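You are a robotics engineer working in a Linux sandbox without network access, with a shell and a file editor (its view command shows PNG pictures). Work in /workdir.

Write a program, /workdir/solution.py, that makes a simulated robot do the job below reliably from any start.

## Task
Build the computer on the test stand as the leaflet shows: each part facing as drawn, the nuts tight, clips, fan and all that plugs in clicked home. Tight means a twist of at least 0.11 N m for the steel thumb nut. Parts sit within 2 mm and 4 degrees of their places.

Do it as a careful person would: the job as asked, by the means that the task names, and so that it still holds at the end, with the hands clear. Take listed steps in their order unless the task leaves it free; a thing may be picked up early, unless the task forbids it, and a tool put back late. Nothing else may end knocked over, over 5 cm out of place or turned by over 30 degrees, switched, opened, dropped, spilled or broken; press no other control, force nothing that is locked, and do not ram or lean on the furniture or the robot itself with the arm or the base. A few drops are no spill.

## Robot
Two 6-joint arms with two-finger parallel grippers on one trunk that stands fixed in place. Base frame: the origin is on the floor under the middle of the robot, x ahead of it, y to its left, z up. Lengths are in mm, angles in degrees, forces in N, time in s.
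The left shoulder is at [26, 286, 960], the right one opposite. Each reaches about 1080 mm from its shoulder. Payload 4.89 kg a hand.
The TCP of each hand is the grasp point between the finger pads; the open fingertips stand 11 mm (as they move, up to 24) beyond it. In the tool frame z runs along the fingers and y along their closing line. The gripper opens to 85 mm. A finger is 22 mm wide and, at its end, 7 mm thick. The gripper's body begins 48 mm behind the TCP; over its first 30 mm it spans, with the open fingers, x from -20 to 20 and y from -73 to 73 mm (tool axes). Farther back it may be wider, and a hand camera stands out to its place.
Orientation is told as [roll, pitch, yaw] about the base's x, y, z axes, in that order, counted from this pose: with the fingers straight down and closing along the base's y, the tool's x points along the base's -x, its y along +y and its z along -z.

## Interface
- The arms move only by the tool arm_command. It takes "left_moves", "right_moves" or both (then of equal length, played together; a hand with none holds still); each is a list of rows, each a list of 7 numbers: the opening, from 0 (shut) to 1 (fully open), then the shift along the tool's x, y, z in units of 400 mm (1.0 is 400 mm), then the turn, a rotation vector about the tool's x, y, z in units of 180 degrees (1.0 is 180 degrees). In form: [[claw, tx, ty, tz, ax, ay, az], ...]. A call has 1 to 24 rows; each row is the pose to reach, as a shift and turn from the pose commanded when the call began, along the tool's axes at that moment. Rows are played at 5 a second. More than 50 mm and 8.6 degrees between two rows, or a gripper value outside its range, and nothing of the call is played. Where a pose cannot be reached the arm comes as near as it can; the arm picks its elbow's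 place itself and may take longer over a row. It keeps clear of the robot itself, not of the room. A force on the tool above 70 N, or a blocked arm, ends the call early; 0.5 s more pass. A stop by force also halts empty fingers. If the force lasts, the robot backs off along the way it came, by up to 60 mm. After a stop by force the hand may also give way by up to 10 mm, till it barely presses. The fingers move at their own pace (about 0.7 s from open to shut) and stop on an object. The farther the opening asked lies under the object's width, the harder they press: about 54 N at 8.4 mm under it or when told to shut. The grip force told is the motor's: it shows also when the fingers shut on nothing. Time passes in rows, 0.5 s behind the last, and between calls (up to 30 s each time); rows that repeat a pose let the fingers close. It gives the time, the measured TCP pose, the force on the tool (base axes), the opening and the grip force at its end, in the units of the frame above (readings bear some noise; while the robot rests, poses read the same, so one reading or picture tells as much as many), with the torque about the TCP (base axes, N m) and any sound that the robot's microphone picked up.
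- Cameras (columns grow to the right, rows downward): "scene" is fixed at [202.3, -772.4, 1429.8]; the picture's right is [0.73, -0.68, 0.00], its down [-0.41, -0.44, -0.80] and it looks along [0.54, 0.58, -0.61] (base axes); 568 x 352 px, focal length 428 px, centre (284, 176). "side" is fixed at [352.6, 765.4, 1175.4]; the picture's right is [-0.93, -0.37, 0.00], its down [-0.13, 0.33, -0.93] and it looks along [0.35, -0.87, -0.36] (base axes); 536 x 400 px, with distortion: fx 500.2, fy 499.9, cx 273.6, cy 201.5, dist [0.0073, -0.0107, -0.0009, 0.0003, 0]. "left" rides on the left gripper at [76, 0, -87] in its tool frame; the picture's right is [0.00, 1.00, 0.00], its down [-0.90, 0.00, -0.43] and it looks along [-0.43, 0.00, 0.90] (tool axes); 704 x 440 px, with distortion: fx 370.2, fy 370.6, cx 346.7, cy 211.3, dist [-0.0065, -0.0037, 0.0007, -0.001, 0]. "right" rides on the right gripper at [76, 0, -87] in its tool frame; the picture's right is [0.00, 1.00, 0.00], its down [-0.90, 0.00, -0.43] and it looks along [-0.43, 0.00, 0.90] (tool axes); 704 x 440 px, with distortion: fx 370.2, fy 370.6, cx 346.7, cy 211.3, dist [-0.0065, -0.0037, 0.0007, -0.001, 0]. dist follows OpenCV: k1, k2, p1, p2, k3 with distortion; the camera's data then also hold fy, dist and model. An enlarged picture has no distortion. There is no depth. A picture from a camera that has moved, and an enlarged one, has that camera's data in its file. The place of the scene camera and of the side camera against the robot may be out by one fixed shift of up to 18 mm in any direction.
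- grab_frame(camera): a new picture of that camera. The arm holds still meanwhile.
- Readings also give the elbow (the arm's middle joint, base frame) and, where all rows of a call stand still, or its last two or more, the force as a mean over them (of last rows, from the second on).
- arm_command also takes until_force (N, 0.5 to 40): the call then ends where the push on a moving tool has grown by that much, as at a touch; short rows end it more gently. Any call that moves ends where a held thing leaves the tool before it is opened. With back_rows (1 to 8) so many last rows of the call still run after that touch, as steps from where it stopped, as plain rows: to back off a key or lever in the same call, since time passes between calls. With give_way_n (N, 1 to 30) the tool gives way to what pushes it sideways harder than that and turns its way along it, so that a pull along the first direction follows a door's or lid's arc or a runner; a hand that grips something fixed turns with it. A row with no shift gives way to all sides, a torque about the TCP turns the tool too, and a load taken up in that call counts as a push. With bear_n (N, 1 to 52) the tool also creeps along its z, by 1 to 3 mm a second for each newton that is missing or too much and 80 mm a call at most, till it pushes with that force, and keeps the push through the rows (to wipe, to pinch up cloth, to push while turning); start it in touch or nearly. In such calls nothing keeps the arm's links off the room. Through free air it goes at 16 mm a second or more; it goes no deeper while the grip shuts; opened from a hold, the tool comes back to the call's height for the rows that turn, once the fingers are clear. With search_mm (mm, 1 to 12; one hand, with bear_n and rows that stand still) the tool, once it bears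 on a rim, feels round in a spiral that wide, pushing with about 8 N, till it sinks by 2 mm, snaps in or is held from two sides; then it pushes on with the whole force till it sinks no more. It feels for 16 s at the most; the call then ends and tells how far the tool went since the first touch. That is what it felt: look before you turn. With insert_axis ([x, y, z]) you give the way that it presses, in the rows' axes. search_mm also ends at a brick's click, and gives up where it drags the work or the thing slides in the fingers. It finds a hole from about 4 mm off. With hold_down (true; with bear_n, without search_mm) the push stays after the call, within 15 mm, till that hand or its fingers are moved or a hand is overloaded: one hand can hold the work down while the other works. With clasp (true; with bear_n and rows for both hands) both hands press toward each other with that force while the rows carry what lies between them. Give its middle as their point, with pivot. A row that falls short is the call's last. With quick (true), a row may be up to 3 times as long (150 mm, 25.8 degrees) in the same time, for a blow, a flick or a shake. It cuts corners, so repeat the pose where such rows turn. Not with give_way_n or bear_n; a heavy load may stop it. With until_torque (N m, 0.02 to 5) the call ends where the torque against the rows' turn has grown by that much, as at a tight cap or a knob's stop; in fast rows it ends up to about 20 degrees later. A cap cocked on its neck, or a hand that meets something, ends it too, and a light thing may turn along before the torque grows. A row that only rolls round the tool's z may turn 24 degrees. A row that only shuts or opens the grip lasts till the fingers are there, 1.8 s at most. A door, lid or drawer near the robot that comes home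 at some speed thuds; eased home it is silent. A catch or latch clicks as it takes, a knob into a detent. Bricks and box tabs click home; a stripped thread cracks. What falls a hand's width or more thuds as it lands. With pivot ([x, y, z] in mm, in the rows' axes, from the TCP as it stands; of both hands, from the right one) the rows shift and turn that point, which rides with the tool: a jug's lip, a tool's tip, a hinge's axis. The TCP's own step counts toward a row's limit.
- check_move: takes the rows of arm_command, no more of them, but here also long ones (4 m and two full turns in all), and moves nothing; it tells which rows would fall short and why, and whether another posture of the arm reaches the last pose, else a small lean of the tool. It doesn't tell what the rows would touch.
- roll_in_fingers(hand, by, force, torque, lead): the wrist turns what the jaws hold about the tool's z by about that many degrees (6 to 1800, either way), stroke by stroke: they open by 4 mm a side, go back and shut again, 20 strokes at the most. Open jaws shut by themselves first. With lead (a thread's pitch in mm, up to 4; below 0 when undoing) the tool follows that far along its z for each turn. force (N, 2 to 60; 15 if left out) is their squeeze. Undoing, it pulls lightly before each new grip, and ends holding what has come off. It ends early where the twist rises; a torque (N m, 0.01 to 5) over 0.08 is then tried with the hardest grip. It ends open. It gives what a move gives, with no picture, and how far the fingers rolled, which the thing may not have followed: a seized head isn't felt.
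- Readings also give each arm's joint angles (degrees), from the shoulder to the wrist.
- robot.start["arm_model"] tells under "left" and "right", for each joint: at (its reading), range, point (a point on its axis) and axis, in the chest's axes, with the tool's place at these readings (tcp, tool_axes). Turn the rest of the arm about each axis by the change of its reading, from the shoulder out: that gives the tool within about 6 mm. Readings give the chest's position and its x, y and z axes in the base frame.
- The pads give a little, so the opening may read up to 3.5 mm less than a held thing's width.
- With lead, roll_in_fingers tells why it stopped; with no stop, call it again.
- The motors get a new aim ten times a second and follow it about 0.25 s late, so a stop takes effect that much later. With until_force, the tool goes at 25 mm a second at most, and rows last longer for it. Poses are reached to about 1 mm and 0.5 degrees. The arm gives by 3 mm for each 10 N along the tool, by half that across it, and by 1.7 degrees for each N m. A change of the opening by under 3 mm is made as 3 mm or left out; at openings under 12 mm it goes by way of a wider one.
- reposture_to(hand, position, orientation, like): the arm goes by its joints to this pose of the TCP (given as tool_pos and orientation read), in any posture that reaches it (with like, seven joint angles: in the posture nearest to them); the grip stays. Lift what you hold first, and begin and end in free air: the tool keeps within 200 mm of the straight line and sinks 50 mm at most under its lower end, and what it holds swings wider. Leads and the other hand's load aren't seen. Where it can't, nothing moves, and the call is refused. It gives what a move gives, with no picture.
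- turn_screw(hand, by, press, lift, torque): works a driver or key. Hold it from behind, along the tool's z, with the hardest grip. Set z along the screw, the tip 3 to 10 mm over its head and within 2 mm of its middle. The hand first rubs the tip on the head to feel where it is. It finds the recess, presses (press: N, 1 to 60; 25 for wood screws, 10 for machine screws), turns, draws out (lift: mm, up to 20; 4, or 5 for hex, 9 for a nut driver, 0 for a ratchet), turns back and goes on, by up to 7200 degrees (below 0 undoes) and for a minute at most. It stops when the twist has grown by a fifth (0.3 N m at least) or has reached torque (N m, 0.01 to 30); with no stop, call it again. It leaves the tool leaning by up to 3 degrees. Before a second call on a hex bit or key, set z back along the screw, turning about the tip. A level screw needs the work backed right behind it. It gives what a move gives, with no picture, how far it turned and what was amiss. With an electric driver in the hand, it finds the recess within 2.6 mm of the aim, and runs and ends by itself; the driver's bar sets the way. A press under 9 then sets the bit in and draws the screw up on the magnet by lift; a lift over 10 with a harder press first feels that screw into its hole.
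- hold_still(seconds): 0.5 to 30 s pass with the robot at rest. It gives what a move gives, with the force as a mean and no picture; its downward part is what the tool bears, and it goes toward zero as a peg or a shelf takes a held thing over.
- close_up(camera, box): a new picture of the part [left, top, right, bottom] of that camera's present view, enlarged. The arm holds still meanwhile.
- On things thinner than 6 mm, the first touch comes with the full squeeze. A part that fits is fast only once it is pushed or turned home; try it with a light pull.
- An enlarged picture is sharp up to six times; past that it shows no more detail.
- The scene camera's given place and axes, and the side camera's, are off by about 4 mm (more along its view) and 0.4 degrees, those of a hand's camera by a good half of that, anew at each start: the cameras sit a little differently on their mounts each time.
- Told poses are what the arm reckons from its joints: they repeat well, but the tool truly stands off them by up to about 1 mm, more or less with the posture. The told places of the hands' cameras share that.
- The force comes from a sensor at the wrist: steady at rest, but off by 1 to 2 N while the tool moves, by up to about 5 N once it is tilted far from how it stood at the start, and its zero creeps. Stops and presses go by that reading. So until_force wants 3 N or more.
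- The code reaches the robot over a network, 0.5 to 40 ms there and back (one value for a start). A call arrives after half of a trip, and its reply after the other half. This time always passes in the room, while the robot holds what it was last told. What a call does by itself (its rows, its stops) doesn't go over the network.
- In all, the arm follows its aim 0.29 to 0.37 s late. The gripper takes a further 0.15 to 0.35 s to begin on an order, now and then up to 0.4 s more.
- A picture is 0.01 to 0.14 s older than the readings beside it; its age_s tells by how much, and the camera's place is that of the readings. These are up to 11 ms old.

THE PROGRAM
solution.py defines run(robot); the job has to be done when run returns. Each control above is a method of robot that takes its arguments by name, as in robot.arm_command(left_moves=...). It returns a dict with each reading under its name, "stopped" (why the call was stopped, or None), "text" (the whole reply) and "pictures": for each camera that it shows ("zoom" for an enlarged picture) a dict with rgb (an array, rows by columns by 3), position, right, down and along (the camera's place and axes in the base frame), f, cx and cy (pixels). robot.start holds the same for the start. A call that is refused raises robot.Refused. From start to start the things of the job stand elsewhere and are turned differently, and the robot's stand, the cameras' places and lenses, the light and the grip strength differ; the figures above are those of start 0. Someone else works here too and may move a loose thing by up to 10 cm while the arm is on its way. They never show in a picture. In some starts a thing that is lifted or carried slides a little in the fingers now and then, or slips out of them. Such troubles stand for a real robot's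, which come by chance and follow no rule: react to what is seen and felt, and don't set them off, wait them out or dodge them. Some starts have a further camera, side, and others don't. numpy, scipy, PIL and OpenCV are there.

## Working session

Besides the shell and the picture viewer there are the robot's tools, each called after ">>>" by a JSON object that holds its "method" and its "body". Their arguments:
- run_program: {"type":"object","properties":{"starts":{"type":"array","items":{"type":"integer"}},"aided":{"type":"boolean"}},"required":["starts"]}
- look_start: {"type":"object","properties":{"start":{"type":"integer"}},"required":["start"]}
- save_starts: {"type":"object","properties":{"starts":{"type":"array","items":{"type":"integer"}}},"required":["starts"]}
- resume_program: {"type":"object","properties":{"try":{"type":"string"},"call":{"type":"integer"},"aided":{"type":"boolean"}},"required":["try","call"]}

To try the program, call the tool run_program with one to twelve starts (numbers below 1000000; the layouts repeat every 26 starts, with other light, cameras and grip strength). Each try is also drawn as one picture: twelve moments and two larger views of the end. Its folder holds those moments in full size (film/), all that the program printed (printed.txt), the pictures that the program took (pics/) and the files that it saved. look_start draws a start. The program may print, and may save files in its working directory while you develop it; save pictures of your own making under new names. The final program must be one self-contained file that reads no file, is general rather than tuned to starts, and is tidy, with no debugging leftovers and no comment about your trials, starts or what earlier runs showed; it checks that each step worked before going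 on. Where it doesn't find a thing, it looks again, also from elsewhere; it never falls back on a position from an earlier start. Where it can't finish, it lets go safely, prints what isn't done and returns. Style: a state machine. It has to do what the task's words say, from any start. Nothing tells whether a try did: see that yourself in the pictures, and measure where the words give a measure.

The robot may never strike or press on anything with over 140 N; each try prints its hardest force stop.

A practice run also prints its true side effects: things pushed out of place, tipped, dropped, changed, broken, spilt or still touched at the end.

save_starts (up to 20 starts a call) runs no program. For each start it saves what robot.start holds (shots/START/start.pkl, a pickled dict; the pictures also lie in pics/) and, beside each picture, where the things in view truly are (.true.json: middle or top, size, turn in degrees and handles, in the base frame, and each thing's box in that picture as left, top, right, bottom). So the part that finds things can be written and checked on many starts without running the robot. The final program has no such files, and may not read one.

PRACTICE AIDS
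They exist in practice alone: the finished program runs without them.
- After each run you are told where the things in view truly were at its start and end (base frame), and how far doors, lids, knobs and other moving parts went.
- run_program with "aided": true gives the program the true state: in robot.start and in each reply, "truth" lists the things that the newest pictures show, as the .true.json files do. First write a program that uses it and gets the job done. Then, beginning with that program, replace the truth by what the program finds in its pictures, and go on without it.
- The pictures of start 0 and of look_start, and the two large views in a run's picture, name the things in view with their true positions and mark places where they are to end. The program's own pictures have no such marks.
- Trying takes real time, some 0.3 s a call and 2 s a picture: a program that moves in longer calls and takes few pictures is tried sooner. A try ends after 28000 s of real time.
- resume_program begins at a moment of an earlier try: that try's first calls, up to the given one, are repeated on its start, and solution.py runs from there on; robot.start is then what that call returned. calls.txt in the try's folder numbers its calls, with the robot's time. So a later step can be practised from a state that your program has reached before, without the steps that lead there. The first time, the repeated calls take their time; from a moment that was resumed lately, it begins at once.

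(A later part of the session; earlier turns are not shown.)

```bash
cd /workdir && cat src/g_kinds.py && cat src/d_models.py
```

```text
# ----------------------------------------------------------------------------
# Kinds of things: how they lie, how they can be held, and where they go.
# ----------------------------------------------------------------------------

ROUND = 12
BITES = np.array([2.2, 3.2, 4.5, 5.8, 7.2, 8.6, 10.5, 13.0, 16.0, 20.0, 25.0])
SIDE_STEPS = np.array([-34.0, -26, -19, -13, -8, -5, -2.5, 0, 2.5, 5, 8, 13, 19, 26, 34])


class Grasps:
    """Tool poses in a part's frame, each with the width held, a cost and the number of its group of likes.

    Exact grasps lay the pads flat on two faces, so that the part keeps its pose as they shut.
    """

    def __init__(self, tools, widths, costs, groups, exact=True):
        self.tools, self.widths, self.costs, self.groups, self.exact = tools, widths, costs, groups, exact

    @staticmethod
    def single(tool, width):
        return Grasps(tool[None], vec(width), vec(0), np.zeros(1, int))

    @staticmethod
    def either_way(rows, exact=True):
        """From rows of (tool, width, cost, what makes it like others), with the hand either way round."""
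        groups = {}
        rows = [(tool @ spin, width, cost, groups.setdefault((like, flip), len(groups)))
                for tool, width, cost, like in rows for flip, spin in enumerate(pose(rotation=yaws(2)))]
        return Grasps(*map(np.array, zip(*rows)), exact) if rows else None


def rough_grasps(shape, placed):
    """Pinches across a thing as it lies, with level pads that may stand askew to its sides; or None."""
    points, middle = apply(placed, shape.wire), apply(placed, shape.centre)
    low, high = points[:, 2].min(), points[:, 2].max()
    sides = [heading(axis) for axis in placed[:3, :3].T if abs(axis[2]) < 0.8]
    shifts = [shift for shift in (0, 5, -5, 11, -11, 18, -18, 28, -28, 40, -40) if abs(shift) < 0.8 * shape.radius]
    rows = []
    for side, skew, lean in itertools.product(sides, (0, 8, -8, 16, -16, 24, -24), range(-50, 51, 10)):
        axes = rot(EZ, side + skew + 90) @ rot(EY, lean) @ FINGERS_DOWN
        for shift, height in itertools.product(shifts, {low + 1.2, max(low + 1.2, high - 7), max(low + 1.2, high - 14)}):
            tips = middle * (1, 1, 0) + shift * direction(side + skew + 90) + EZ * (height + 11 * abs(axes[2, 0]))
            local = (points - tips) @ axes
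            maybe, surely = (local[(np.abs(local[:, 0]) < half) & (local[:, 2] < depth)] for half, depth in ((12, 0.5), (9, -2)))
            if len(surely) < 8:
                continue
            ends = surely[:, 1].min(), surely[:, 1].max()
            contacts = np.array([surely[np.abs(surely[:, 1] - end) < 0.8].mean(0) for end in ends])
            width, doubt = np.ptp(maybe[:, 1]), np.ptp(maybe[:, 1]) - np.ptp(ends)
            slant = length((contacts[1] - contacts[0]) * (1, 0, 1)) / max(np.ptp(ends), 1)
            lever = length((tips + axes @ contacts.mean(0) - middle)[:2])
            if 8 < width < 78 and doubt < 5 and slant < 0.45:
                tool = pose(tips + axes @ (0, maybe[:, 1].min() + width / 2, -fingertip_reach(width)), axes)
                cost = 6 + abs(skew) / 6 + doubt + 6 * slant + lever / 8 + 8 / -contacts[:, 2].max()
                rows.append((inverse(placed) @ tool, 2.0 * math.ceil(width / 2), cost, (side, skew, lean)))
    return Grasps.either_way(rows, exact=False)


def nudges(shape, placed):
    """Shut fingertips behind a thing that lies over the origin, ready to push it along x."""
    points = apply(placed, shape.wire)
    rear, height = points[np.abs(points[:, 1]) < 17, 0].min(), points[:, 2].max()
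    rows = []
    for tilt, azimuth, roll in itertools.product((0, 12, 24, 34, 44), range(0, 360, 30), range(0, 180, 30)):
        axes = rot(direction(azimuth), tilt) @ rot(EZ, roll) @ FINGERS_DOWN
        (x_ahead, y_ahead, z_ahead), (x_up, y_up, z_up) = axes[0], axes[2]
        overhang = height * max(z_ahead / z_up, 0)
        tips = vec(rear - 2 - 11 * abs(x_ahead) - 12 * abs(y_ahead) - overhang, 0, 0.5 + 11 * abs(x_up) + 9 * abs(y_up))
        if tilt or not azimuth:
            rows.append((pose(tips - axes[:, 2] * fingertip_reach(0), axes), 0.0, 8 * (1 - abs(y_ahead)) + overhang / 2, len(rows)))
    return Grasps.either_way(rows, exact=False)


class Grip:
    """Two opposite faces of a part: a box, and the axis along which the fingers close on it.

    spare is a span along z that the fingers leave free for the other hand.
    """

    def __init__(self, axis, xs, ys, zs, cost=0.0, spare=None):
        self.index, self.spans, self.cost = "xyz".index(axis), np.array([xs, ys, zs], float), cost
        self.spare = [(square(40), square(40), spare)] if spare else []
        self.width = float(np.ptp(self.spans[self.index]))

    def _face_points(self):
        marks = [np.linspace(low, high, 1 if k == self.index else max(2, int((high - low) / 1.5) + 1))
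                 for k, (low, high) in enumerate(self.spans)]
        points = np.array(list(itertools.product(*marks)))
        points[:, self.index] = self.spans[self.index].mean()
        return points

    def placements(self, shape, heavy):
        """Ways to lay the pads on the faces, as rows of Grasps without the group's number."""
        closing, middle, points = np.eye(3)[self.index], self.spans.mean(1), self._face_points()
        for angle in range(0, 360, 10):
            axes = frame_zy(rot(closing, angle) @ np.roll(closing, 1), closing)
            across, _, along = ((points - middle) @ axes).T
            for side in SIDE_STEPS:
                under = np.abs(across - side) < 9.5
                if not under.any():
                    continue
                tips = along[under].min() + BITES
                touch = under & (along < tips[:, None] - 0.3)
                share = touch / touch.sum(1, keepdims=True)
                contacts = share @ points
                spread = np.sqrt(np.maximum(share @ length(points) ** 2 - length(contacts) ** 2, 0.1))
                lever = length((contacts - shape.centre) * (1 - closing))
                costs = (self.cost + 12 / BITES + 10 / spread + ((share @ across - side) / 5) ** 2
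                         + lever / (8 if heavy else 25) + 0.1 * np.maximum(tips - along[under].max() - 7, 0))
                for k in np.flatnonzero((costs < 14) & (tips < along[under].max() + 12)):
                    place = middle + axes @ (side, 0, tips[k] - fingertip_reach(self.width))
                    yield pose(place, axes), costs[k], (angle, round(side / 9))

    def room(self, shape, tools):
        """Whether the hand at each tool pose touches the part nowhere but on the two faces."""
        spans = finger_spans(self.width + 5, self.width + 0.7) + body_spans(self.width + 0.7)[:3]
        return Boxes.at(spans, tools).gaps(Boxes.at(list(shape.hull) + self.spare, np.eye(4)), 0.1) > 0


class Kind:
    """What is known of a kind of thing.

    turns is its symmetry about z; ups are the sides that usually lie up, and other_ups those that may after a fall;
    cell is the grain, in mm, at which it is searched; faint makes up for edges that hardly show;
    entry is how deep it goes into its seat, and drop how far short of that the fingers may let it go.
    """

    def __init__(self, name, shape, grips=(), count=1, turns=1, ups=(EZ,), other_ups=(), cell=2, faint=1.0,
                 entry=6.0, clicks=True, drop=0.0):
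        self.name, self.shape, self.grips, self.count, self.turns = name, shape, grips, count, turns
        self.ups, self.other_ups, self.cell, self.faint = ups, other_ups, cell, faint
        self.entry, self.clicks, self.drop = entry, clicks, drop
        self.symmetries = pose(rotation=yaws(turns))

    def grasps(self):
        rows = []
        for number, grip in enumerate(self.grips):
            found = list(grip.placements(self.shape, heavy=self.shape.radius > 100))
            fitting = itertools.compress(found, grip.room(self.shape, np.array([tool for tool, _, _ in found])))
            rows += [(tool, grip.width, cost, (number, like)) for tool, cost, like in fitting]
        return Grasps.either_way(rows)

    def side_up(self, placed):
        """The direction, in its own frame, that is up once the thing has settled from a pose."""
        if self.turns == ROUND and abs(placed[2, 2]) < 0.7:
            return unit(placed[2, :3] * (1, 1, 0))
        return max(self.ups + self.other_ups + (-EZ,) * (self.turns == ROUND), key=lambda side: placed[2, :3] @ side)

    def likelihood(self, placed):
        """Less than 1 for a side up that is rare."""
        if self is NUT:
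            return 1.0 if abs(placed[2, 2]) > 0.6 else 0.6
        return 1.0 if self.turns == ROUND or max(placed[2, :3] @ up for up in self.ups) > 0.64 else 0.8

    def equals(self, placed):
        """All poses that mean the same; a round thing is first rolled so that its y axis is level."""
        if self.turns == ROUND and abs(placed[2, 2]) < 0.97:
            placed = pose(placed[:3, 3], frame_zy(placed[:3, 2], np.cross(EZ, placed[:3, 2])))
        return placed @ self.symmetries


def card_kind(name, shape, plug, thickness_grips):
    ends, top = (shape.low[0], shape.high[0]), shape.high[2] - 0.2
    grips = thickness_grips + [Grip("z", square(plug), square(2), (0, top), 1.5)]
    if ends[1] - ends[0] < 78:
        grips.append(Grip("x", ends, square(2), (6.1, top), 0.5))
    return Kind(name, shape, grips, ups=(EY, EZ), other_ups=(-EY,))


BOARD = Kind("mainboard", board_shape(), [Grip(axis, about(25, 22.1), about(-13, 22), (3, 17.2)) for axis in "xy"],
             cell=4, entry=10.1, clicks=False)
NUT = Kind("thumb nut", nut_shape(), [Grip("y", square(3), square(16), (0, 10)), Grip("z", square(12), square(12), (0, 10), 4)],
           count=4, turns=ROUND, other_ups=(EX,), cell=1, entry=7.7, clicks=False, drop=3.5)
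PROCESSOR = Kind("processor", processor_shape(), [Grip("x", square(37.5), square(33), (0, 2.4)),
                                                  Grip("y", square(33), square(37.5), (0, 2.4)),
                                                  Grip("x", square(33.1), square(33), (1.7, 4.6), 3),
                                                  Grip("y", square(33), square(33.1), (1.7, 4.6), 3)],
                 other_ups=(-EZ,), faint=1.7, entry=3.5, clicks=False, drop=1.5)
STICK = Kind("storage stick", stick_shape(), [Grip("y", square(80), square(22.1), (0, 9.7)),
                                              Grip("x", square(80), square(22.1), (0, 6.9), 4)],
             other_ups=(-EZ, EY, -EY), entry=3.6)
COOLER = Kind("cooler", cooler_shape(), [Grip("y", square(58), square(58.1), (3, 32)),
                                         Grip("x", square(58.1), square(58), (6.7, 32), 0.5)],
              turns=2, other_ups=(-EZ, EY), entry=16.0, clicks=False)
CLIP = Kind("cooler clip", clip_shape(), [Grip("y", square(1), square(13), (0, 33)), Grip("z", square(8), square(8), (0, 34), 3)],
            count=2, turns=ROUND, ups=(EX,), other_ups=(EZ, -EZ), entry=12.9)
FAN = Kind("fan", fan_shape(), [Grip("y", square(50), square(50.1), (0, 15))], turns=4, other_ups=(-EZ, EX), entry=4.1)
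MEMORY = Kind("memory module", memory_shape(), [Grip("x", square(6.35), square(133), (5.9, 31)),
                                                Grip("z", square(2), square(133), (0, 31), 3)],
              count=2, other_ups=(EX, -EX), faint=2.0, entry=15.5)
POWER = Kind("power module", power_shape(), [Grip("y", (-4, 2), square(52.2), (6.1, 38)),
                                             Grip("x", (-3.1, 4.95), square(44), (15, 35)),
                                             Grip("z", (-3.1, -1.1), square(50), (0, 38), 2)],
             ups=(EX,), other_ups=(-EX, EZ))
NETWORK = card_kind("network card", network_shape(), 26, [Grip("y", (-33, 35), square(2), (33.6, 43.5)),
                                                          Grip("y", (-14, 35), (-2.6, 1), (10, 43.5), 1.5)])
GRAPHICS = card_kind("graphics card", graphics_shape(), 80, [Grip("y", (-55, 56), (-5.1, 1), (10, 53.2)),
                                                             Grip("y", (-13, 29), (-12, 1), (10, 51.6))])
DIAGNOSTIC = card_kind("diagnostic card", diagnostic_shape(), 40, [Grip("y", (-33, -1), square(2), (10, 39.5)),
                                                                   Grip("y", (0, 26), (-5, 1), (17.7, 35.4))])
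BEEPER = Kind("beeper", beeper_shape(), [Grip("y", square(1), square(12.5), (6.1, 17.4)),
                                         Grip("y", square(1), square(12.5), (6.1, 8.7), -4, spare=(10.5, 18)),
                                         Grip("y", square(1), square(12.5), (12.7, 17.4), -3, spare=(0, 12.7)),
                                         Grip("z", square(4), square(4), (0, 17.4), 3)],
              turns=ROUND, ups=(EX,), other_ups=(EZ, -EZ), cell=1)
CELL = Kind("coin cell", cell_shape(), [Grip("y", square(16), square(4.4), (11, 29)),
                                        Grip("x", square(20.8), square(4), (16, 23.4), 2)],
            other_ups=(EY, -EY), cell=1, faint=1.4)

STAND = Kind("test stand", stand_shape(), cell=4)
RACK = Kind("rack", rack_shape(), cell=4)
BLOCK = Kind("block", block_shape(), cell=4)
REST = Kind("board rest", rest_shape(), turns=2, cell=4)
PEDESTAL = Kind("pedestal", pedestal_shape(), turns=4)
LEAFLET = Kind("leaflet", leaflet_shape())

FIXTURES = [RACK, BLOCK, REST]
PARTS = [BOARD, GRAPHICS, NETWORK, DIAGNOSTIC, COOLER, FAN, MEMORY, POWER, STICK, PROCESSOR, CLIP, CELL, BEEPER, NUT]
LEAFLET_BY_STAND = pose((-5, 122, 0), rot(EX, 59.6))

# The leaflet's steps, each with its seat: the mainboard's in the stand's frame, all others in the board's.
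STEPS = [(kind, pose((*place, height))) for kind, places, height in (
    (BOARD, [(0, 0)], 18 + BOARD_THICKNESS), (NUT, BOARD_HOLES, 0.0), (PROCESSOR, [PROCESSOR_AT], 3.9), (STICK, [STICK_AT], 1.8),
    (COOLER, [PROCESSOR_AT], 8.95), (CLIP, STUDS_AT, 15.05), (FAN, [PROCESSOR_AT], 41.0), (MEMORY, MEMORY_AT, 0.6),
    (POWER, [POWER_AT], 0.6), (NETWORK, [NETWORK_AT], 0.6), (GRAPHICS, [GRAPHICS_AT], 0.6), (DIAGNOSTIC, [DIAGNOSTIC_AT], 0.6),
    (BEEPER, [BEEPER_AT], 0.6), (CELL, [CELL_AT], 0.8)) for place in places]


# ----------------------------------------------------------------------------
# The parts.  Each part's axes are the board's once it is fitted; its origin is the middle of what plugs in.
# Colours are given for a picture that is balanced so that the bench top is mid grey.
# ----------------------------------------------------------------------------

BENCH = (128, 128, 128)
BLACK = (58, 58, 58)
HOLE = (35, 35, 35)
WHITE = (205, 203, 200)
PLATE = (180, 181, 178)
STEEL = (155, 155, 155)
ALUMINIUM = (175, 180, 184)
BRASS = (155, 130, 75)
GOLD = (175, 142, 60)
YELLOW = (210, 180, 56)
ORANGE = (205, 118, 56)
COPPER = (160, 100, 68)
WOOD = (175, 140, 95)
WOOD_SHADE = (95, 68, 45)
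BOARD_BLUE = (68, 88, 114)
CLIP_BLUE = (61, 105, 175)
SLOT_RED = (185, 68, 63)
SLOT_GREEN = (72, 144, 86)
SLOT_PURPLE = (117, 80, 160)
CARD_RED = (135, 65, 62)
CARD_GREEN = (55, 100, 65)
CARD_PURPLE = (95, 68, 128)
CARD_GOLD = (140, 115, 48)
MEMORY_GREEN = (48, 122, 78)
CHIP_GREEN = (52, 80, 64)
PAD_GREY = (110, 110, 112)
FINGER_GREY = (55, 55, 57)

BOARD_THICKNESS = 2.4
BOARD_HOLES = list(itertools.product((-103.0, 103.0), (-83.0, 83.0)))
PROCESSOR_AT = (-22, 48)
STUDS_AT = [(-68, 48), (24, 48)]
STICK_AT = (-40, -2)
MEMORY_AT = [(52, 12), (73, 12)]
POWER_AT = (100, 5)
NETWORK_AT = (-50, -31)
GRAPHICS_AT = (-25, -56)
DIAGNOSTIC_AT = (-40, -84)
CELL_AT = (28, -83)
BEEPER_AT = (70, -78)


def square(size):
    return about(0, size)


def slab(centre, size, zs, colour):
    return box(about(centre[0], size[0]), about(centre[1], size[1]), zs, colour)


def decal(level):
    return level - 0.03, level + 0.03


def board_shape():
    solids = [box(square(226), square(186), (-BOARD_THICKNESS, 0), BOARD_BLUE),
              box((-113, -89), (-5, 60.1), (0, 27.2), ALUMINIUM),
              slab(PROCESSOR_AT, (45, 45), (0, 3), BLACK),
              extrude("z", decal(0), [(-58, 14), (-44.6, 14), (-58, 27.4)], YELLOW),
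              slab(STICK_AT, (76, 18), (0, 1), BLACK),
              box((-86, -82.8), about(STICK_AT[1], 22.2), (0, 6.3), ORANGE),
              slab((25, -13), (22, 22), (0, 3), BLACK),
              cylinder("z", (0, 6.6), BEEPER_AT, 13.2, WHITE),
              cylinder("z", decal(6.6), BEEPER_AT, 5.6, (90, 90, 90))]
    for hole in BOARD_HOLES:
        solids += [cylinder("z", decal(0), hole, 12.1, WHITE), cylinder("z", decal(0.03), hole, 5.1, HOLE)]
    for centre in STUDS_AT:
        solids += [cylinder("z", (0, 12.1), centre, 10.1, BRASS, sides=6),
                   cylinder("z", (12.1, 26.4), centre, 5.1, STEEL),
                   cylinder("z", (26.4, 27.9), centre, 5.1, STEEL, 2.5)]
    solids += socket(PROCESSOR_AT, (38.3, 38.3), (45.2, 45.2), (3, 6.5), (1.2, 1.4), WHITE, (10.4, 10.4))
    solids += socket(STICK_AT, (81, 23), (86, 28), (0, 5.4), (1, 1.1), BLACK, (7.4, 7.4))
    solids += socket(POWER_AT, (7.8, 50.8), (13.7, 56.7), (0, 6.5), (1.0, 1.0), WHITE)
    solids.append(slab(POWER_AT, (7.8, 50.8), (0, 0.6), BLACK))
    for centre in MEMORY_AT:
        solids += socket(centre, (2.6, 134), (8.5, 142), (0, 6.4), (1, 1), BLACK)
        solids += [wall("x", about(centre[0], 8.5), centre[1] + sign * 67.0, centre[1] + sign * 71, (6.4, 16.1),
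                        (2.0, 2.0), colour) for sign, colour in ((-1, WHITE), (1, BLACK))]
    for centre, length, colour in ((NETWORK_AT, 26.7, SLOT_GREEN), (GRAPHICS_AT, 80.7, SLOT_RED),
                                   (DIAGNOSTIC_AT, 40.7, SLOT_PURPLE), (CELL_AT, 10.7, YELLOW)):
        solids += socket(centre, (length, 2.6), (length + 5.8, 8.6), (0, 6.45), (1, 1), colour)
    solids += [slab((25 + k * 3.4, -13), (1.7, 22), (3, 17.2), BLACK) for k in range(-3, 4)]
    solids += [cylinder("z", (0, 8.5), (12 * k - 66, 86), 6.5, STEEL, sides=16) for k in range(8)]
    solids += [slab((-80, y), (8, 8), (0, 5.1), BLACK) for y in (18, 30, 66)]
    return Shape(solids)


def stand_shape():
    """The test stand; its origin lies on the bench under the middle of the four studs."""
    solids = [box(square(249.6), (-104.7, 104.2), (4.8, 6), PLATE), box((-122, -118), (-14, 69), (6, 52), ORANGE)]
    for hole in BOARD_HOLES:
        solids += [cylinder("z", (6, 18), hole, 10, BRASS, sides=6), cylinder("z", (18, 26.6), hole, 4.05, STEEL),
                   cylinder("z", (26.6, 28.1), hole, 4.05, STEEL, 2)]
    return Shape(solids)


def nut_shape():
    return Shape([cylinder("z", (0, 10), (0, 0), 16.1, STEEL), cylinder("z", (-0.03, 10.03), (0, 0), 4.4, HOLE, sides=16)])


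def processor_shape():
    return Shape([box(square(37.5), square(37.5), (0, 1.3), CHIP_GREEN),
                  box(square(33.1), square(33.1), (1.3, 4.6), WHITE),
                  extrude("z", decal(4.6), [(-15.9, -15.9), (-3, -15.9), (-15.9, -3)], YELLOW)])


def stick_shape():
    return Shape([box((-40, -32), square(22.1), (0, 9.7), ORANGE), box((-32, 40), square(22.1), (0, 6.9), BLACK)]
                 + [box((-32, 40), about(4 * k - 10, 2.15), (6.9, 9.7), BLACK) for k in range(6)])


def cooler_shape():
    solids = [box(square(29.8), square(29.8), (0, 3), COPPER), box(square(58.1), square(58.1), (3, 6.7), ALUMINIUM)]
    solids += [box(about(3.55 * k, 1.3), square(58.1), (6.7, 32.1), ALUMINIUM) for k in range(-8, 9)]
    for sign in (-1, 1):
        solids += [box((sign * 29, sign * 54.1), square(16.15), (3, 6.1), ALUMINIUM),
                   slab((sign * 46, 0), (5.95, 5.95), (2.97, 6.13), (90, 90, 90))]
    return Shape(solids + socket((0, 0), (50.9, 50.9), (58, 58), (32.1, 36.1), (1.5, 1.5), BLACK, (10.5, 10.5)))


def clip_shape():
    return Shape([cylinder("z", (0, 33), (0, 0), 13, CLIP_BLUE), cylinder("z", (33, 34), (0, 0), 13, CLIP_BLUE, 11),
                  cylinder("z", decal(0), (0, 0), 5.8, (14, 38, 76), sides=16)])


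def fan_shape():
    return Shape([box(square(50.1), square(50.1), (0, 15), BLACK),
                  cylinder("z", (-0.03, 15.03), (0, 0), 46, (85, 85, 82)),
                  cylinder("z", decal(15.03), (0, 0), 19, WHITE)])


def memory_shape():
    return Shape([box(square(1.9), square(133.4), (0, 5.9), GOLD),
                  box(square(6.35), (-54, 66.7), (5.9, 31), MEMORY_GREEN),
                  box(square(6.35), (-66.7, -54), (5.9, 31), WHITE)])


def power_shape():
    return Shape([box(square(6.7), square(50.1), (0, 6.1), WHITE), box(square(10.6), square(52.2), (6.1, 14.1), WHITE),
                  box((-3.1, -1.1), square(52.1), (14.1, 38), CARD_GOLD),
                  box(decal(-3.1), square(44.4), (17.7, 34.1), WHITE)]
                 + [cylinder("z", (14.1, 35), (2, y), 5.9, COPPER if y < 0 else BLACK, sides=16)
                    for y in (-20, -12, 4, 12, 20)])


def card_solids(plug, length, height, colour):
    """What the cards share: plug, board, the black strip over the plug and the bracket."""
    return [box(square(plug), square(2), (0, 5.7), GOLD),
            box(square(length), square(2), (5.7, height - 0.2), colour),
            box(square(length - 8), square(6.3), (5.7, 9.3), BLACK),
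            box((-length / 2 - 1.6, -length / 2), (-9.1, 3.1), (6.1, height), ALUMINIUM)]


def network_shape():
    return Shape(card_solids(26, 70.3, 43.7, CARD_GREEN) + [box((-35.1, -15), (-8.1, -1), (17.5, 33.4), STEEL),
                                                            box((0, 14), (-2.6, -1), (19.8, 33.2), BLACK)])


def graphics_shape():
    return Shape(card_solids(80.3, 120.3, 57.6, CARD_RED) + [box((-55.2, 56), (-5.1, -1), (8, 53.2), SLOT_RED),
                                                             box((-13, 29), (-12, -5.1), (9.6, 51.6), BLACK)])


def diagnostic_shape():
    return Shape(card_solids(40.2, 70.3, 39.7, CARD_PURPLE) + [box((0, 26.1), (-5, -1), (17.7, 35.4), BLACK)])


def cell_shape():
    return Shape([box(square(10), square(2), (0, 5.7), GOLD), box(square(14.1), square(6.1), (5.7, 10.3), WHITE),
                  cylinder("y", square(4.4), (0, 19.7), 20.8, YELLOW, sides=32)])


def beeper_shape():
    return Shape([cylinder("z", (0, 1), (0, 0), 2.7, GOLD, 5, sides=16), cylinder("z", (1, 6.1), (0, 0), 5, GOLD, sides=16),
                  cylinder("z", (6.1, 17.4), (0, 0), 12.5, BLACK)])


def rack_shape():
    slots = (((-43, 89), (81, 3)), ((-43, 39), (27, 3)), ((-43, -9), (41, 3)), ((76, -84), (8, 51)))
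    return Shape([box(square(230), square(240), (0, 13.5), WOOD)]
                 + [slab(centre, size, decal(13.5), WOOD_SHADE) for centre, size in slots])


def block_shape():
    return Shape([box(square(185), square(92), (0, 12), WOOD)]
                 + [slab((x, 23), (size, size), decal(12), WOOD_SHADE) for x, size in ((-70, 14), (-25, 14), (20, 6))])


def rest_shape():
    return Shape([slab((x, 0), (18, 160), (0, 14), WOOD) for x in (-73, 73)] + [slab((0, 0), (128, 20), (0, 14), WOOD)])


def pedestal_shape():
    return Shape([box(square(46), square(46), (0, 4), WOOD), box(square(28), square(28), (4, 12.5), BLACK)])


def leaflet_shape():
    """The leaflet on its backing; its origin is the middle of its lower edge."""
    return Shape([box(square(420), (0, 300), (-4, 0), WHITE)])


def fingertip_reach(opening):
    """How far the fingertips stand beyond the TCP."""
    return np.sqrt(57.5 ** 2 - (opening / 2 - 5.7) ** 2) - 33.2


def pad_shape(opening):
    """The two finger pads, in the tool's frame."""
    tip, half, radius, length = fingertip_reach(opening), 10.95, 4.75, 37.35
    arc = [(half - radius + radius * math.cos(a), tip - radius + radius * math.sin(a))
           for a in np.radians(np.linspace(0, 90, 7))]
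    outline = [(half, tip - length)] + arc + [(-x, z) for x, z in arc[::-1]] + [(-half, tip - length)]
    face, rubber = opening / 2, 1.53
    solids = []
    for sign in (-1, 1):
        solids += [extrude("y", (sign * face, sign * (face + rubber)), outline, FINGER_GREY, True),
                   extrude("y", (sign * (face + rubber), sign * (face + 6.6)), outline, PAD_GREY, True)]
    return Shape(solids)


def finger_shape(opening):
    """The fingers behind the pads, as far as they stand in the own camera's way."""
    tip, face = fingertip_reach(opening), opening / 2
    profile = [(6.6, -38), (6.6, -6.2), (11.6, -6.2), (13.9, -11.2), (13.9, -38)]
    knuckle = [(2, -56), (1.2, -37.5), (15, -37.5), (47 - 0.14 * opening, -48), (47 - 0.14 * opening, -56)]
    return Shape([extrude("x", square(width), [(sign * (face + y), tip + z) for y, z in outline], FINGER_GREY)
                  for sign in (-1, 1) for width, outline in ((14.4, profile), (27, knuckle))])
```

```bash
cd /workdir && cat src/o_hands.py
```

```text
# ----------------------------------------------------------------------------
# Handling: picking up, laying down, passing over, fitting, pressing and tightening.
# ----------------------------------------------------------------------------

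TOUCH, WIGGLE = 4.0, 1.3
THREAD_START = 4.3
THREAD_TURN = 2150.0
NUT_OPENING = NUT_WIDTH + 5
SNUG, TIGHT = 0.12, 0.3


class Push:
    """A hand that bears down on a point of a part, on its way to a goal."""

    def __init__(self, arm, goal, point):
        self.arm, self.goal, self.point = arm, goal, point
        self.snaps, self.centre = arm.snaps, vec(0, 0, 0)

    @property
    def clicked(self):
        return self.arm.snaps > self.snaps

    @property
    def height(self):
        return self.arm.pose[2, 3] - self.goal[2, 3]

    def _aim(self, force):
        offset = self.centre + self.height * EZ
        return self.arm.bearing(shifted(self.goal, offset), self.point + offset, -force * EZ)

    def bear(self, forces, low, wiggle=0.0):
        """Push with growing forces, each for as long as the part sinks, till a click or till it is low enough."""
        ring = wiggle * direction(np.arange(0, 360, 45))
        for force in forces:
            before = np.inf
            while low < self.height < before - 1.2 and not self.clicked:
                before, aim = self.height, self._aim(force)
                if self.arm.play([aim, *shifted(aim, ring[:8 * bool(wiggle)]), aim, aim]) and not self.clicked:
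                    raise Trouble("the push was stopped")

    def seek(self, headings):
        """Slide the part outward along headings, under a light push, till it sinks.  Tells whether it is in a hole."""
        start, held = self.height, 0
        for angle in headings:
            aim = self._aim(7)
            self.arm.follow([aim] * 2)
            self.arm.play(shifted(aim, direction(angle) * vec(1, 2, 3, 4, 4)[:, None]), until_force=8)
            place = (self.arm.pose[:3, 3] - self.goal[:3, 3]) * (1, 1, 0)
            if self.height < start - 0.9 or self.clicked:
                self.centre = place
                return True
            held += length(place - self.centre) < 1.6
            if held == 4:
                return True
        return False

    def ease(self):
        self.arm.follow([self._aim(0.5)] * 2)


class Twist:
    """A hand that turns a nut on its stud.  The arm gives to the nut in each grip, which shows better where the stud is."""

    def __init__(self, arm, tool, centre):
        self.arm, self.tool, self.centre = arm, tool, centre
        self.step = 22.5 if angle_between(tool[:3, 2], -EZ) < 0.1 else 7.5

    def _arc(self, start, end, step):
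        angles = np.linspace(start, end, math.ceil(abs(end - start) / step) + 1)
        return [turned(self.tool, EZ, -angle, self.centre) for angle in angles]

    def _follow_the_nut(self):
        closing = self.arm.pose[:3, 1] * (1, 1, 0)
        shift = 0.7 * closing * ((self.arm.pose[:3, 3] - self.centre) @ closing)
        self.tool, self.centre = shifted(self.tool, shift), self.centre + shift

    def stroke(self, angle, firmly):
        """Go back, grip and turn.  Tells whether the nut withstood: a light twist, or firmly gripped a tight nut's."""
        arm = self.arm
        back = [arm.aim] + self._arc((heading(self.tool[:3, 1]) - heading(arm.aim[:3, 1]) + 45) % 360 - 45, 0, self.step)
        arm.follow(back + [self.tool] * 3, [NUT_OPENING] * (len(back) + 1) + [0 if firmly else NUT_WIDTH - 3.5] * 2)
        if not arm.grips(NUT_WIDTH - 1):
            raise Trouble("the nut is not on its stud")
        self._follow_the_nut()
        if max(distance(arm.pose, arm.aim)) > 2:
            arm.aim = arm.pose
        stop = arm.play(self._arc(0, angle, 3 if firmly else self.step), until_torque=TIGHT if firmly else SNUG)
        self._follow_the_nut()
        return stop is not None


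class Crew(Lookout):
    """Handles the parts.  Each skill checks its outcome and raises Trouble where that is wrong."""

    @property
    def holder(self):
        return next((arm for arm in self.arms if arm.grasp), None)

    def widest(self, tool, grasp, margins=(14, 10, 7)):
        """The widest useful opening for which there is room round a grasp and on the way to it."""
        tools = backed(tool, vec(0, 8, 18, 30)[:, None])
        obstacles = Boxes.joined([self.scene.obstacles([grasp.thing]), Boxes.at(grasp.thing.kind.shape.hull, tool @ grasp.hold)])
        openings = np.minimum(grasp.width + vec(*margins), FULL_OPENING)
        roomy = (opening for opening in openings if Boxes.at(finger_spans(opening), tools, 0).gaps(obstacles, 1)[0] > 0.8
                 and Boxes.at(body_spans(opening), tools, 0).gaps(self.scene.obstacles([grasp.thing]), 3)[0] > 2)
        return next(roomy, min(grasp.width + 4.5, FULL_OPENING))

    def _close_in(self, arm, tool, grasp):
        """Feel the way from before a thing to its grasp and shut the fingers; they draw back again if that fails."""
        opening = arm.asked
        arm.settle(backed(tool, APPROACH - 10))
        short = 0.0
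        if arm.feel(tool, 6):
            short = (tool[:3, 3] - arm.pose[:3, 3]) @ tool[:3, 2]
            arm.follow([backed(arm.pose, 0.8)] * 2)
        if short < 2.5:
            arm.set_opening(0)
            if arm.grips(grasp.width, grasp.exact):
                return
        arm.let_go(opening)
        raise Trouble("the fingers met something on their way" if short >= 2.5 else "the fingers did not shut on the part as planned")

    def pick(self, way):
        arm, grasp, thing = way.arm, way.grasp, way.grasp.thing
        kind, placed = thing.kind, way.tool @ grasp.hold
        trust = 0.7 ** len(thing.failed_grasps)
        thing.failed_grasps.append(way.tool)
        self.travel(arm, backed(way.tool, APPROACH), self.widest(way.tool, grasp))
        views, others = [arm.look(thing.centre, kind.shape.radius + 14)], self.scene.occluders(kind, placed, thing)
        fit = fit_shape(kind.shape, placed, views, 2.5, (placed, stiffness(0.8, 0.8)), others)
        if fit.count > 25 and judge(kind, fit.pose, views, others) < 0.45 * trust * min(thing.score, 0.8):
            raise Trouble(f"the {kind.name} is no longer where it was")
        self._close_in(arm, fit.pose @ inverse(grasp.hold), grasp)
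        arm.grasp, thing.held, thing.pose = grasp, True, fit.pose
        arm.draw_back(EZ, LIFT)
        if not arm.grips(grasp.width, grasp.exact):
            raise Trouble(f"the {kind.name} did not come along")
        thing.failed_grasps.pop()

    def nudge(self, way, thing):
        """Set shut fingertips down behind a thing and push it over the bench."""
        arm = way.arm
        thing.failed_grasps.append(way.tool)
        self.travel(arm, backed(way.tool, 25), 0)
        arm.settle(backed(way.tool, 22))
        if arm.feel(backed(way.tool, -0.5), TOUCH, 3):
            arm.follow([shifted(arm.pose, EZ)] * 2)
        start = arm.aim
        arm.feel(shifted(start, way.shift), 12)
        way_gone = (arm.pose[:3, 3] - start[:3, 3]) @ unit(way.shift)
        thing.pose, thing.exact = shifted(thing.pose, max(way_gone - 4, 0) * unit(way.shift)), False
        arm.draw_back(-unit(way.shift), 4)
        arm.draw_back(-arm.aim[:3, 2], 25)

    def still_holds(self, arm):
        """Whether a hand has its thing; the opening tells, but for thin things, which have to be seen."""
        grasp, kind = arm.grasp, arm.grasp.thing.kind
        if arm.opening > 1.5 or grasp.width > 7:
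            return arm.opening > 1.5
        views = [arm.look(apply(arm.held_pose, kind.shape.centre), kind.shape.radius + 10)]
        return self._fit_held(arm.pose, grasp, views, ())[0] > POSSIBLE

    def put_down(self, way):
        arm, thing = way.arm, way.grasp.thing
        self.travel(arm, shifted(way.tool, 18 * EZ))
        if arm.feel(shifted(way.tool, -8 * EZ), TOUCH):
            arm.follow([shifted(arm.pose, 0.7 * EZ)] * 2)
        thing.failed_grasps = []
        arm.let_go(self.widest(arm.pose, way.grasp))

    def lay_off(self, arm):
        """Get rid of a held thing: on a free spot, or else gently on whatever is under it."""
        try:
            way = self.planner.way_down(arm, arm.grasp, arm.grasp.thing.pose)
            if way:
                self.put_down(way)
        finally:
            if arm.grasp:
                arm.feel(shifted(arm.aim, (self.scene.level - arm.aim[2, 3]) * EZ), TOUCH)
                arm.let_go(min(arm.opening + 12, FULL_OPENING))

    @staticmethod
    def _fit_held(tool, grasp, views, others):
        """Fit a held thing to views, nearby first and then as if it had slid.  Gives (score, pose)."""
        kind, start = grasp.thing.kind, tool @ grasp.hold
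        results = []
        for reach, shift, turn in ((3, (1.5, 0.5, 1.5), (1.5, 3, 1.5)), (10, (6, 0.7, 6), (3, 12, 3))):
            placed = fit_shape(kind.shape, start, views, reach, (start, stiffness(shift, turn, tool)), others, budget=350).pose
            results.append((judge(kind, placed, views, others) * (0.93 if results else 1), placed))
            if results[0][0] > 0.7:
                break
        return max(results, key=lambda result: result[0])

    def pass_over(self, way):
        """Bring a held thing to a meeting place, where the other hand takes it."""
        taker, giver, thing = way.arm, self.other(way.arm), way.grasp.thing
        shape, giving = thing.kind.shape, giver.grasp
        self.travel(giver, way.tool @ way.grasp.hold @ inverse(giving.hold))
        self.travel(taker, backed(way.tool, APPROACH + 10), self.widest(way.tool, way.grasp))
        views = [arm.look(apply(giver.held_pose, shape.centre), shape.radius + 14) for arm in (taker, giver)]
        views[0].blockers += giver.hand()
        score, placed = self._fit_held(giver.pose, giving, views, ())
        if score < POSSIBLE:
            raise Trouble(f"the {thing.kind.name} is not in the hand as it should be")
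        shift, turn = distance(placed, giver.held_pose)
        giving.hold = inverse(giver.pose) @ placed
        if shift > 5 or turn > 7:
            raise Trouble(f"the {thing.kind.name} has slid in the fingers")
        placed = fit_shape(shape, placed, views[:1], 2, (placed, stiffness(0.8, 0.5))).pose
        self._close_in(taker, placed @ inverse(way.grasp.hold), way.grasp)
        giver.grasp, taker.grasp = None, way.grasp
        giver.let_go(self.widest(giver.pose, giving))
        if not taker.grips(way.grasp.width):
            raise Trouble(f"the {thing.kind.name} was lost between the hands")

    def _measure(self, arm, base, seat):
        """See a held part over its seat with both cameras and correct its hold.  Gives the seat as this arm reckons it."""
        grasp, kind, watcher = arm.grasp, arm.grasp.thing.kind, self.other(arm)
        point = (seat[:3, 3] + apply(arm.held_pose, kind.shape.centre)) / 2
        half = max(48, 0.9 * kind.shape.radius)
        views = [arm.look(point, half)]
        held = [(kind.shape, arm.held_pose)]
        targets = np.vstack([apply(arm.held_pose, kind.shape.corners[::2] * 0.8), seat[:3, 3] + kind.entry * EZ])
        own_side, near_side = heading(views[0].position - point), heading(watcher.kinematics.base - point)
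        sides = sorted((own_side + 90, own_side - 90), key=lambda side: abs(wrap(side - near_side)))
        for side in [near_side - 40, near_side + 40] if kind is BOARD else [near_side + np.clip(wrap(sides[0] - near_side), -50, 50)]:
            view = self.observe(watcher, point, half, (52, side, 200 + kind.shape.radius), targets)
            if view:
                view.blockers += arm.hand()
                views.append(view)
        self.park(watcher)
        corrections = [self.register(view, base, seat[:3, 3], held) for view in views]
        tool, others = corrections[0] @ arm.pose, self.scene.occluders(kind, arm.held_pose)
        score, placed = self._fit_held(tool, grasp, views, others)
        if score < POSSIBLE:
            raise Trouble(f"the {kind.name} is not in the hand as it should be")
        rivals = [(judge(kind, rival, views, others), rival) for rival in look_alikes(kind, placed)]
        placed = max([(1.2 * score, placed)] + rivals, key=lambda result: result[0])[1]
        grasp.hold = inverse(tool) @ placed
        return inverse(corrections[0]) @ seat

    def insert(self, way, base):
        """Bring a held part into its seat and let it go.  Tells whether it clicked."""
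        arm, grasp, kind = way.arm, way.grasp, way.grasp.thing.kind
        self.travel(arm, shifted(way.tool, (kind.entry + HOVER + 6) * EZ))
        expected, seat = grasp.hold, way.tool @ grasp.hold
        seat = self._measure(arm, base, seat)
        shift, turn = distance(expected, grasp.hold)
        if turn > 12 or ((shift > 2.5 or turn > 4) and not self.planner.way_in(arm, grasp, seat)):
            raise Trouble(f"the {kind.name} has slid in the fingers")
        if kind.turns == ROUND:
            seat = pose(seat[:3, 3], rot_between(arm.held_pose[:3, 2], seat[:3, 2]) @ arm.held_pose[:3, :3])
        goal = shifted(seat, THREAD_START * (kind is NUT) * EZ) @ inverse(grasp.hold)
        arm.settle(shifted(seat @ inverse(grasp.hold), (kind.entry + 3) * EZ))
        push, low = Push(arm, goal, seat[:3, 3]), -3 if kind.clicks else 0.7
        arm.feel(shifted(goal, -4 * EZ), TOUCH, 3)
        push.bear((9, 14), low, WIGGLE)
        found = push.clicked or push.height < (2.6 if kind.clicks else 1.4)
        if not found and push.seek(heading(seat[:3, 0]) + vec(0, 180, 90, 270, 45, 225, 135, 315)):
            push.bear((9, 14), low, WIGGLE)
            found = push.height < (5.8 if kind.clicks else 2.2)
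        if kind.clicks and (found or push.height < 5.4):
            push.bear((22, 30, 37, 43, 48), max(push.height - 5, low))
        if kind is NUT and found:
            push.bear((9,), -THREAD_START / 2)
        push.ease()
        if kind is NUT and push.height < -THREAD_START / 2:
            grasp.hold, grasp.thing.pose = (spun(NUT, placed, rot(EY, 180)) for placed in (grasp.hold, arm.held_pose))
            raise Trouble("the nut slides over the thread, so it is upside down")
        if not (found or push.clicked):
            raise Trouble(f"the {kind.name} stands {push.height:.1f} mm over its seat")
        arm.let_go(self.widest(arm.pose, grasp, (10, 7)))
        return push.clicked

    def seat_error(self, thing, base, arm=None):
        """How a part stands off its seat: (sideways, height, turn); seen from where an arm is, or else from two sides."""
        kind, seat = thing.kind, thing.pose
        views = [arm.look(thing.centre, max(48, 0.9 * kind.shape.radius))] if arm else self.close_views(thing)
        for view in views:
            self.register(view, base, seat[:3, 3])
        others = self.scene.occluders(kind, seat, thing)
        prior = seat, stiffness((0.5, 0.5, 3) if arm else 3, (2, 2, 1.5) if arm else 5)
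        placed = fit_shape(kind.shape, seat, views, 5, prior, others).pose
        if judge(kind, placed, views, others) < 0.3:
            return np.inf, np.inf, np.inf
        shift = placed[:3, 3] - seat[:3, 3]
        return length(shift[:2]), shift[2], angle_between(placed[:3, 2], seat[:3, 2]) if kind.turns == ROUND else distance(placed, seat)[1]

    def _come_over(self, arm, tool, opening, thing, base):
        """Bring a hand over a fitted part.  Gives what has to be done to poses there for this arm's reckoning."""
        self.travel(arm, shifted(tool, 14 * EZ), opening)
        return inverse(self.register(arm.look(thing.centre, 55), base, thing.pose[:3, 3]))

    def press(self, thing, base):
        """Press a part home with shut fingertips.  Tells whether it clicked."""
        way = self.planner.way_to_press(thing)
        if not way:
            raise Trouble(f"no fingertip gets at the {thing.kind.name}")
        arm = way.arm
        correction = self._come_over(arm, way.tool, 0, thing, base)
        goal = correction @ way.tool
        arm.settle(shifted(goal, 11 * EZ))
        push = Push(arm, goal, apply(correction @ thing.pose, EZ * thing.kind.shape.high[2]))
        if arm.feel(shifted(goal, -5 * EZ), TOUCH, 3):
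            push.bear((15, 27, 38, 47, 55) if thing.kind.clicks else (10,), -3)
            push.ease()
        arm.draw_back(EZ, 20)
        return push.clicked

    def tighten(self, nut, base):
        """Turn a nut down its stud, stroke by stroke, until it withstands a firm twist.  Gives the way that did it."""
        cost, tool, stroke, arm = min(((*self.planner.strokes(arm, nut), arm) for arm in self.arms), key=lambda arc: arc[0])
        if not np.isfinite(cost):
            raise Trouble("no hand can turn the nut")
        centre = apply(self._come_over(arm, tool, NUT_OPENING, nut, base), nut.pose[:3, 3])
        tool = shifted(tool, centre - nut.pose[:3, 3])
        twist = Twist(arm, tool, centre)
        arm.settle(shifted(tool, 14 * EZ))
        try:
            if arm.feel(tool, 6) and arm.pose[2, 3] > tool[2, 3] + 2.5:
                raise Trouble("the fingers met something beside the nut")
            for _ in range(math.ceil(2 * THREAD_TURN / stroke)):
                if twist.stroke(stroke, firmly=False) and all(twist.stroke(min(stroke, arc), firmly=True) for arc in (60, 30)):
                    return Way(cost, arm, tool, None)
            raise Trouble("the nut does not get tight")
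        finally:
            arm.aim = arm.pose
            arm.let_go(NUT_OPENING)
```

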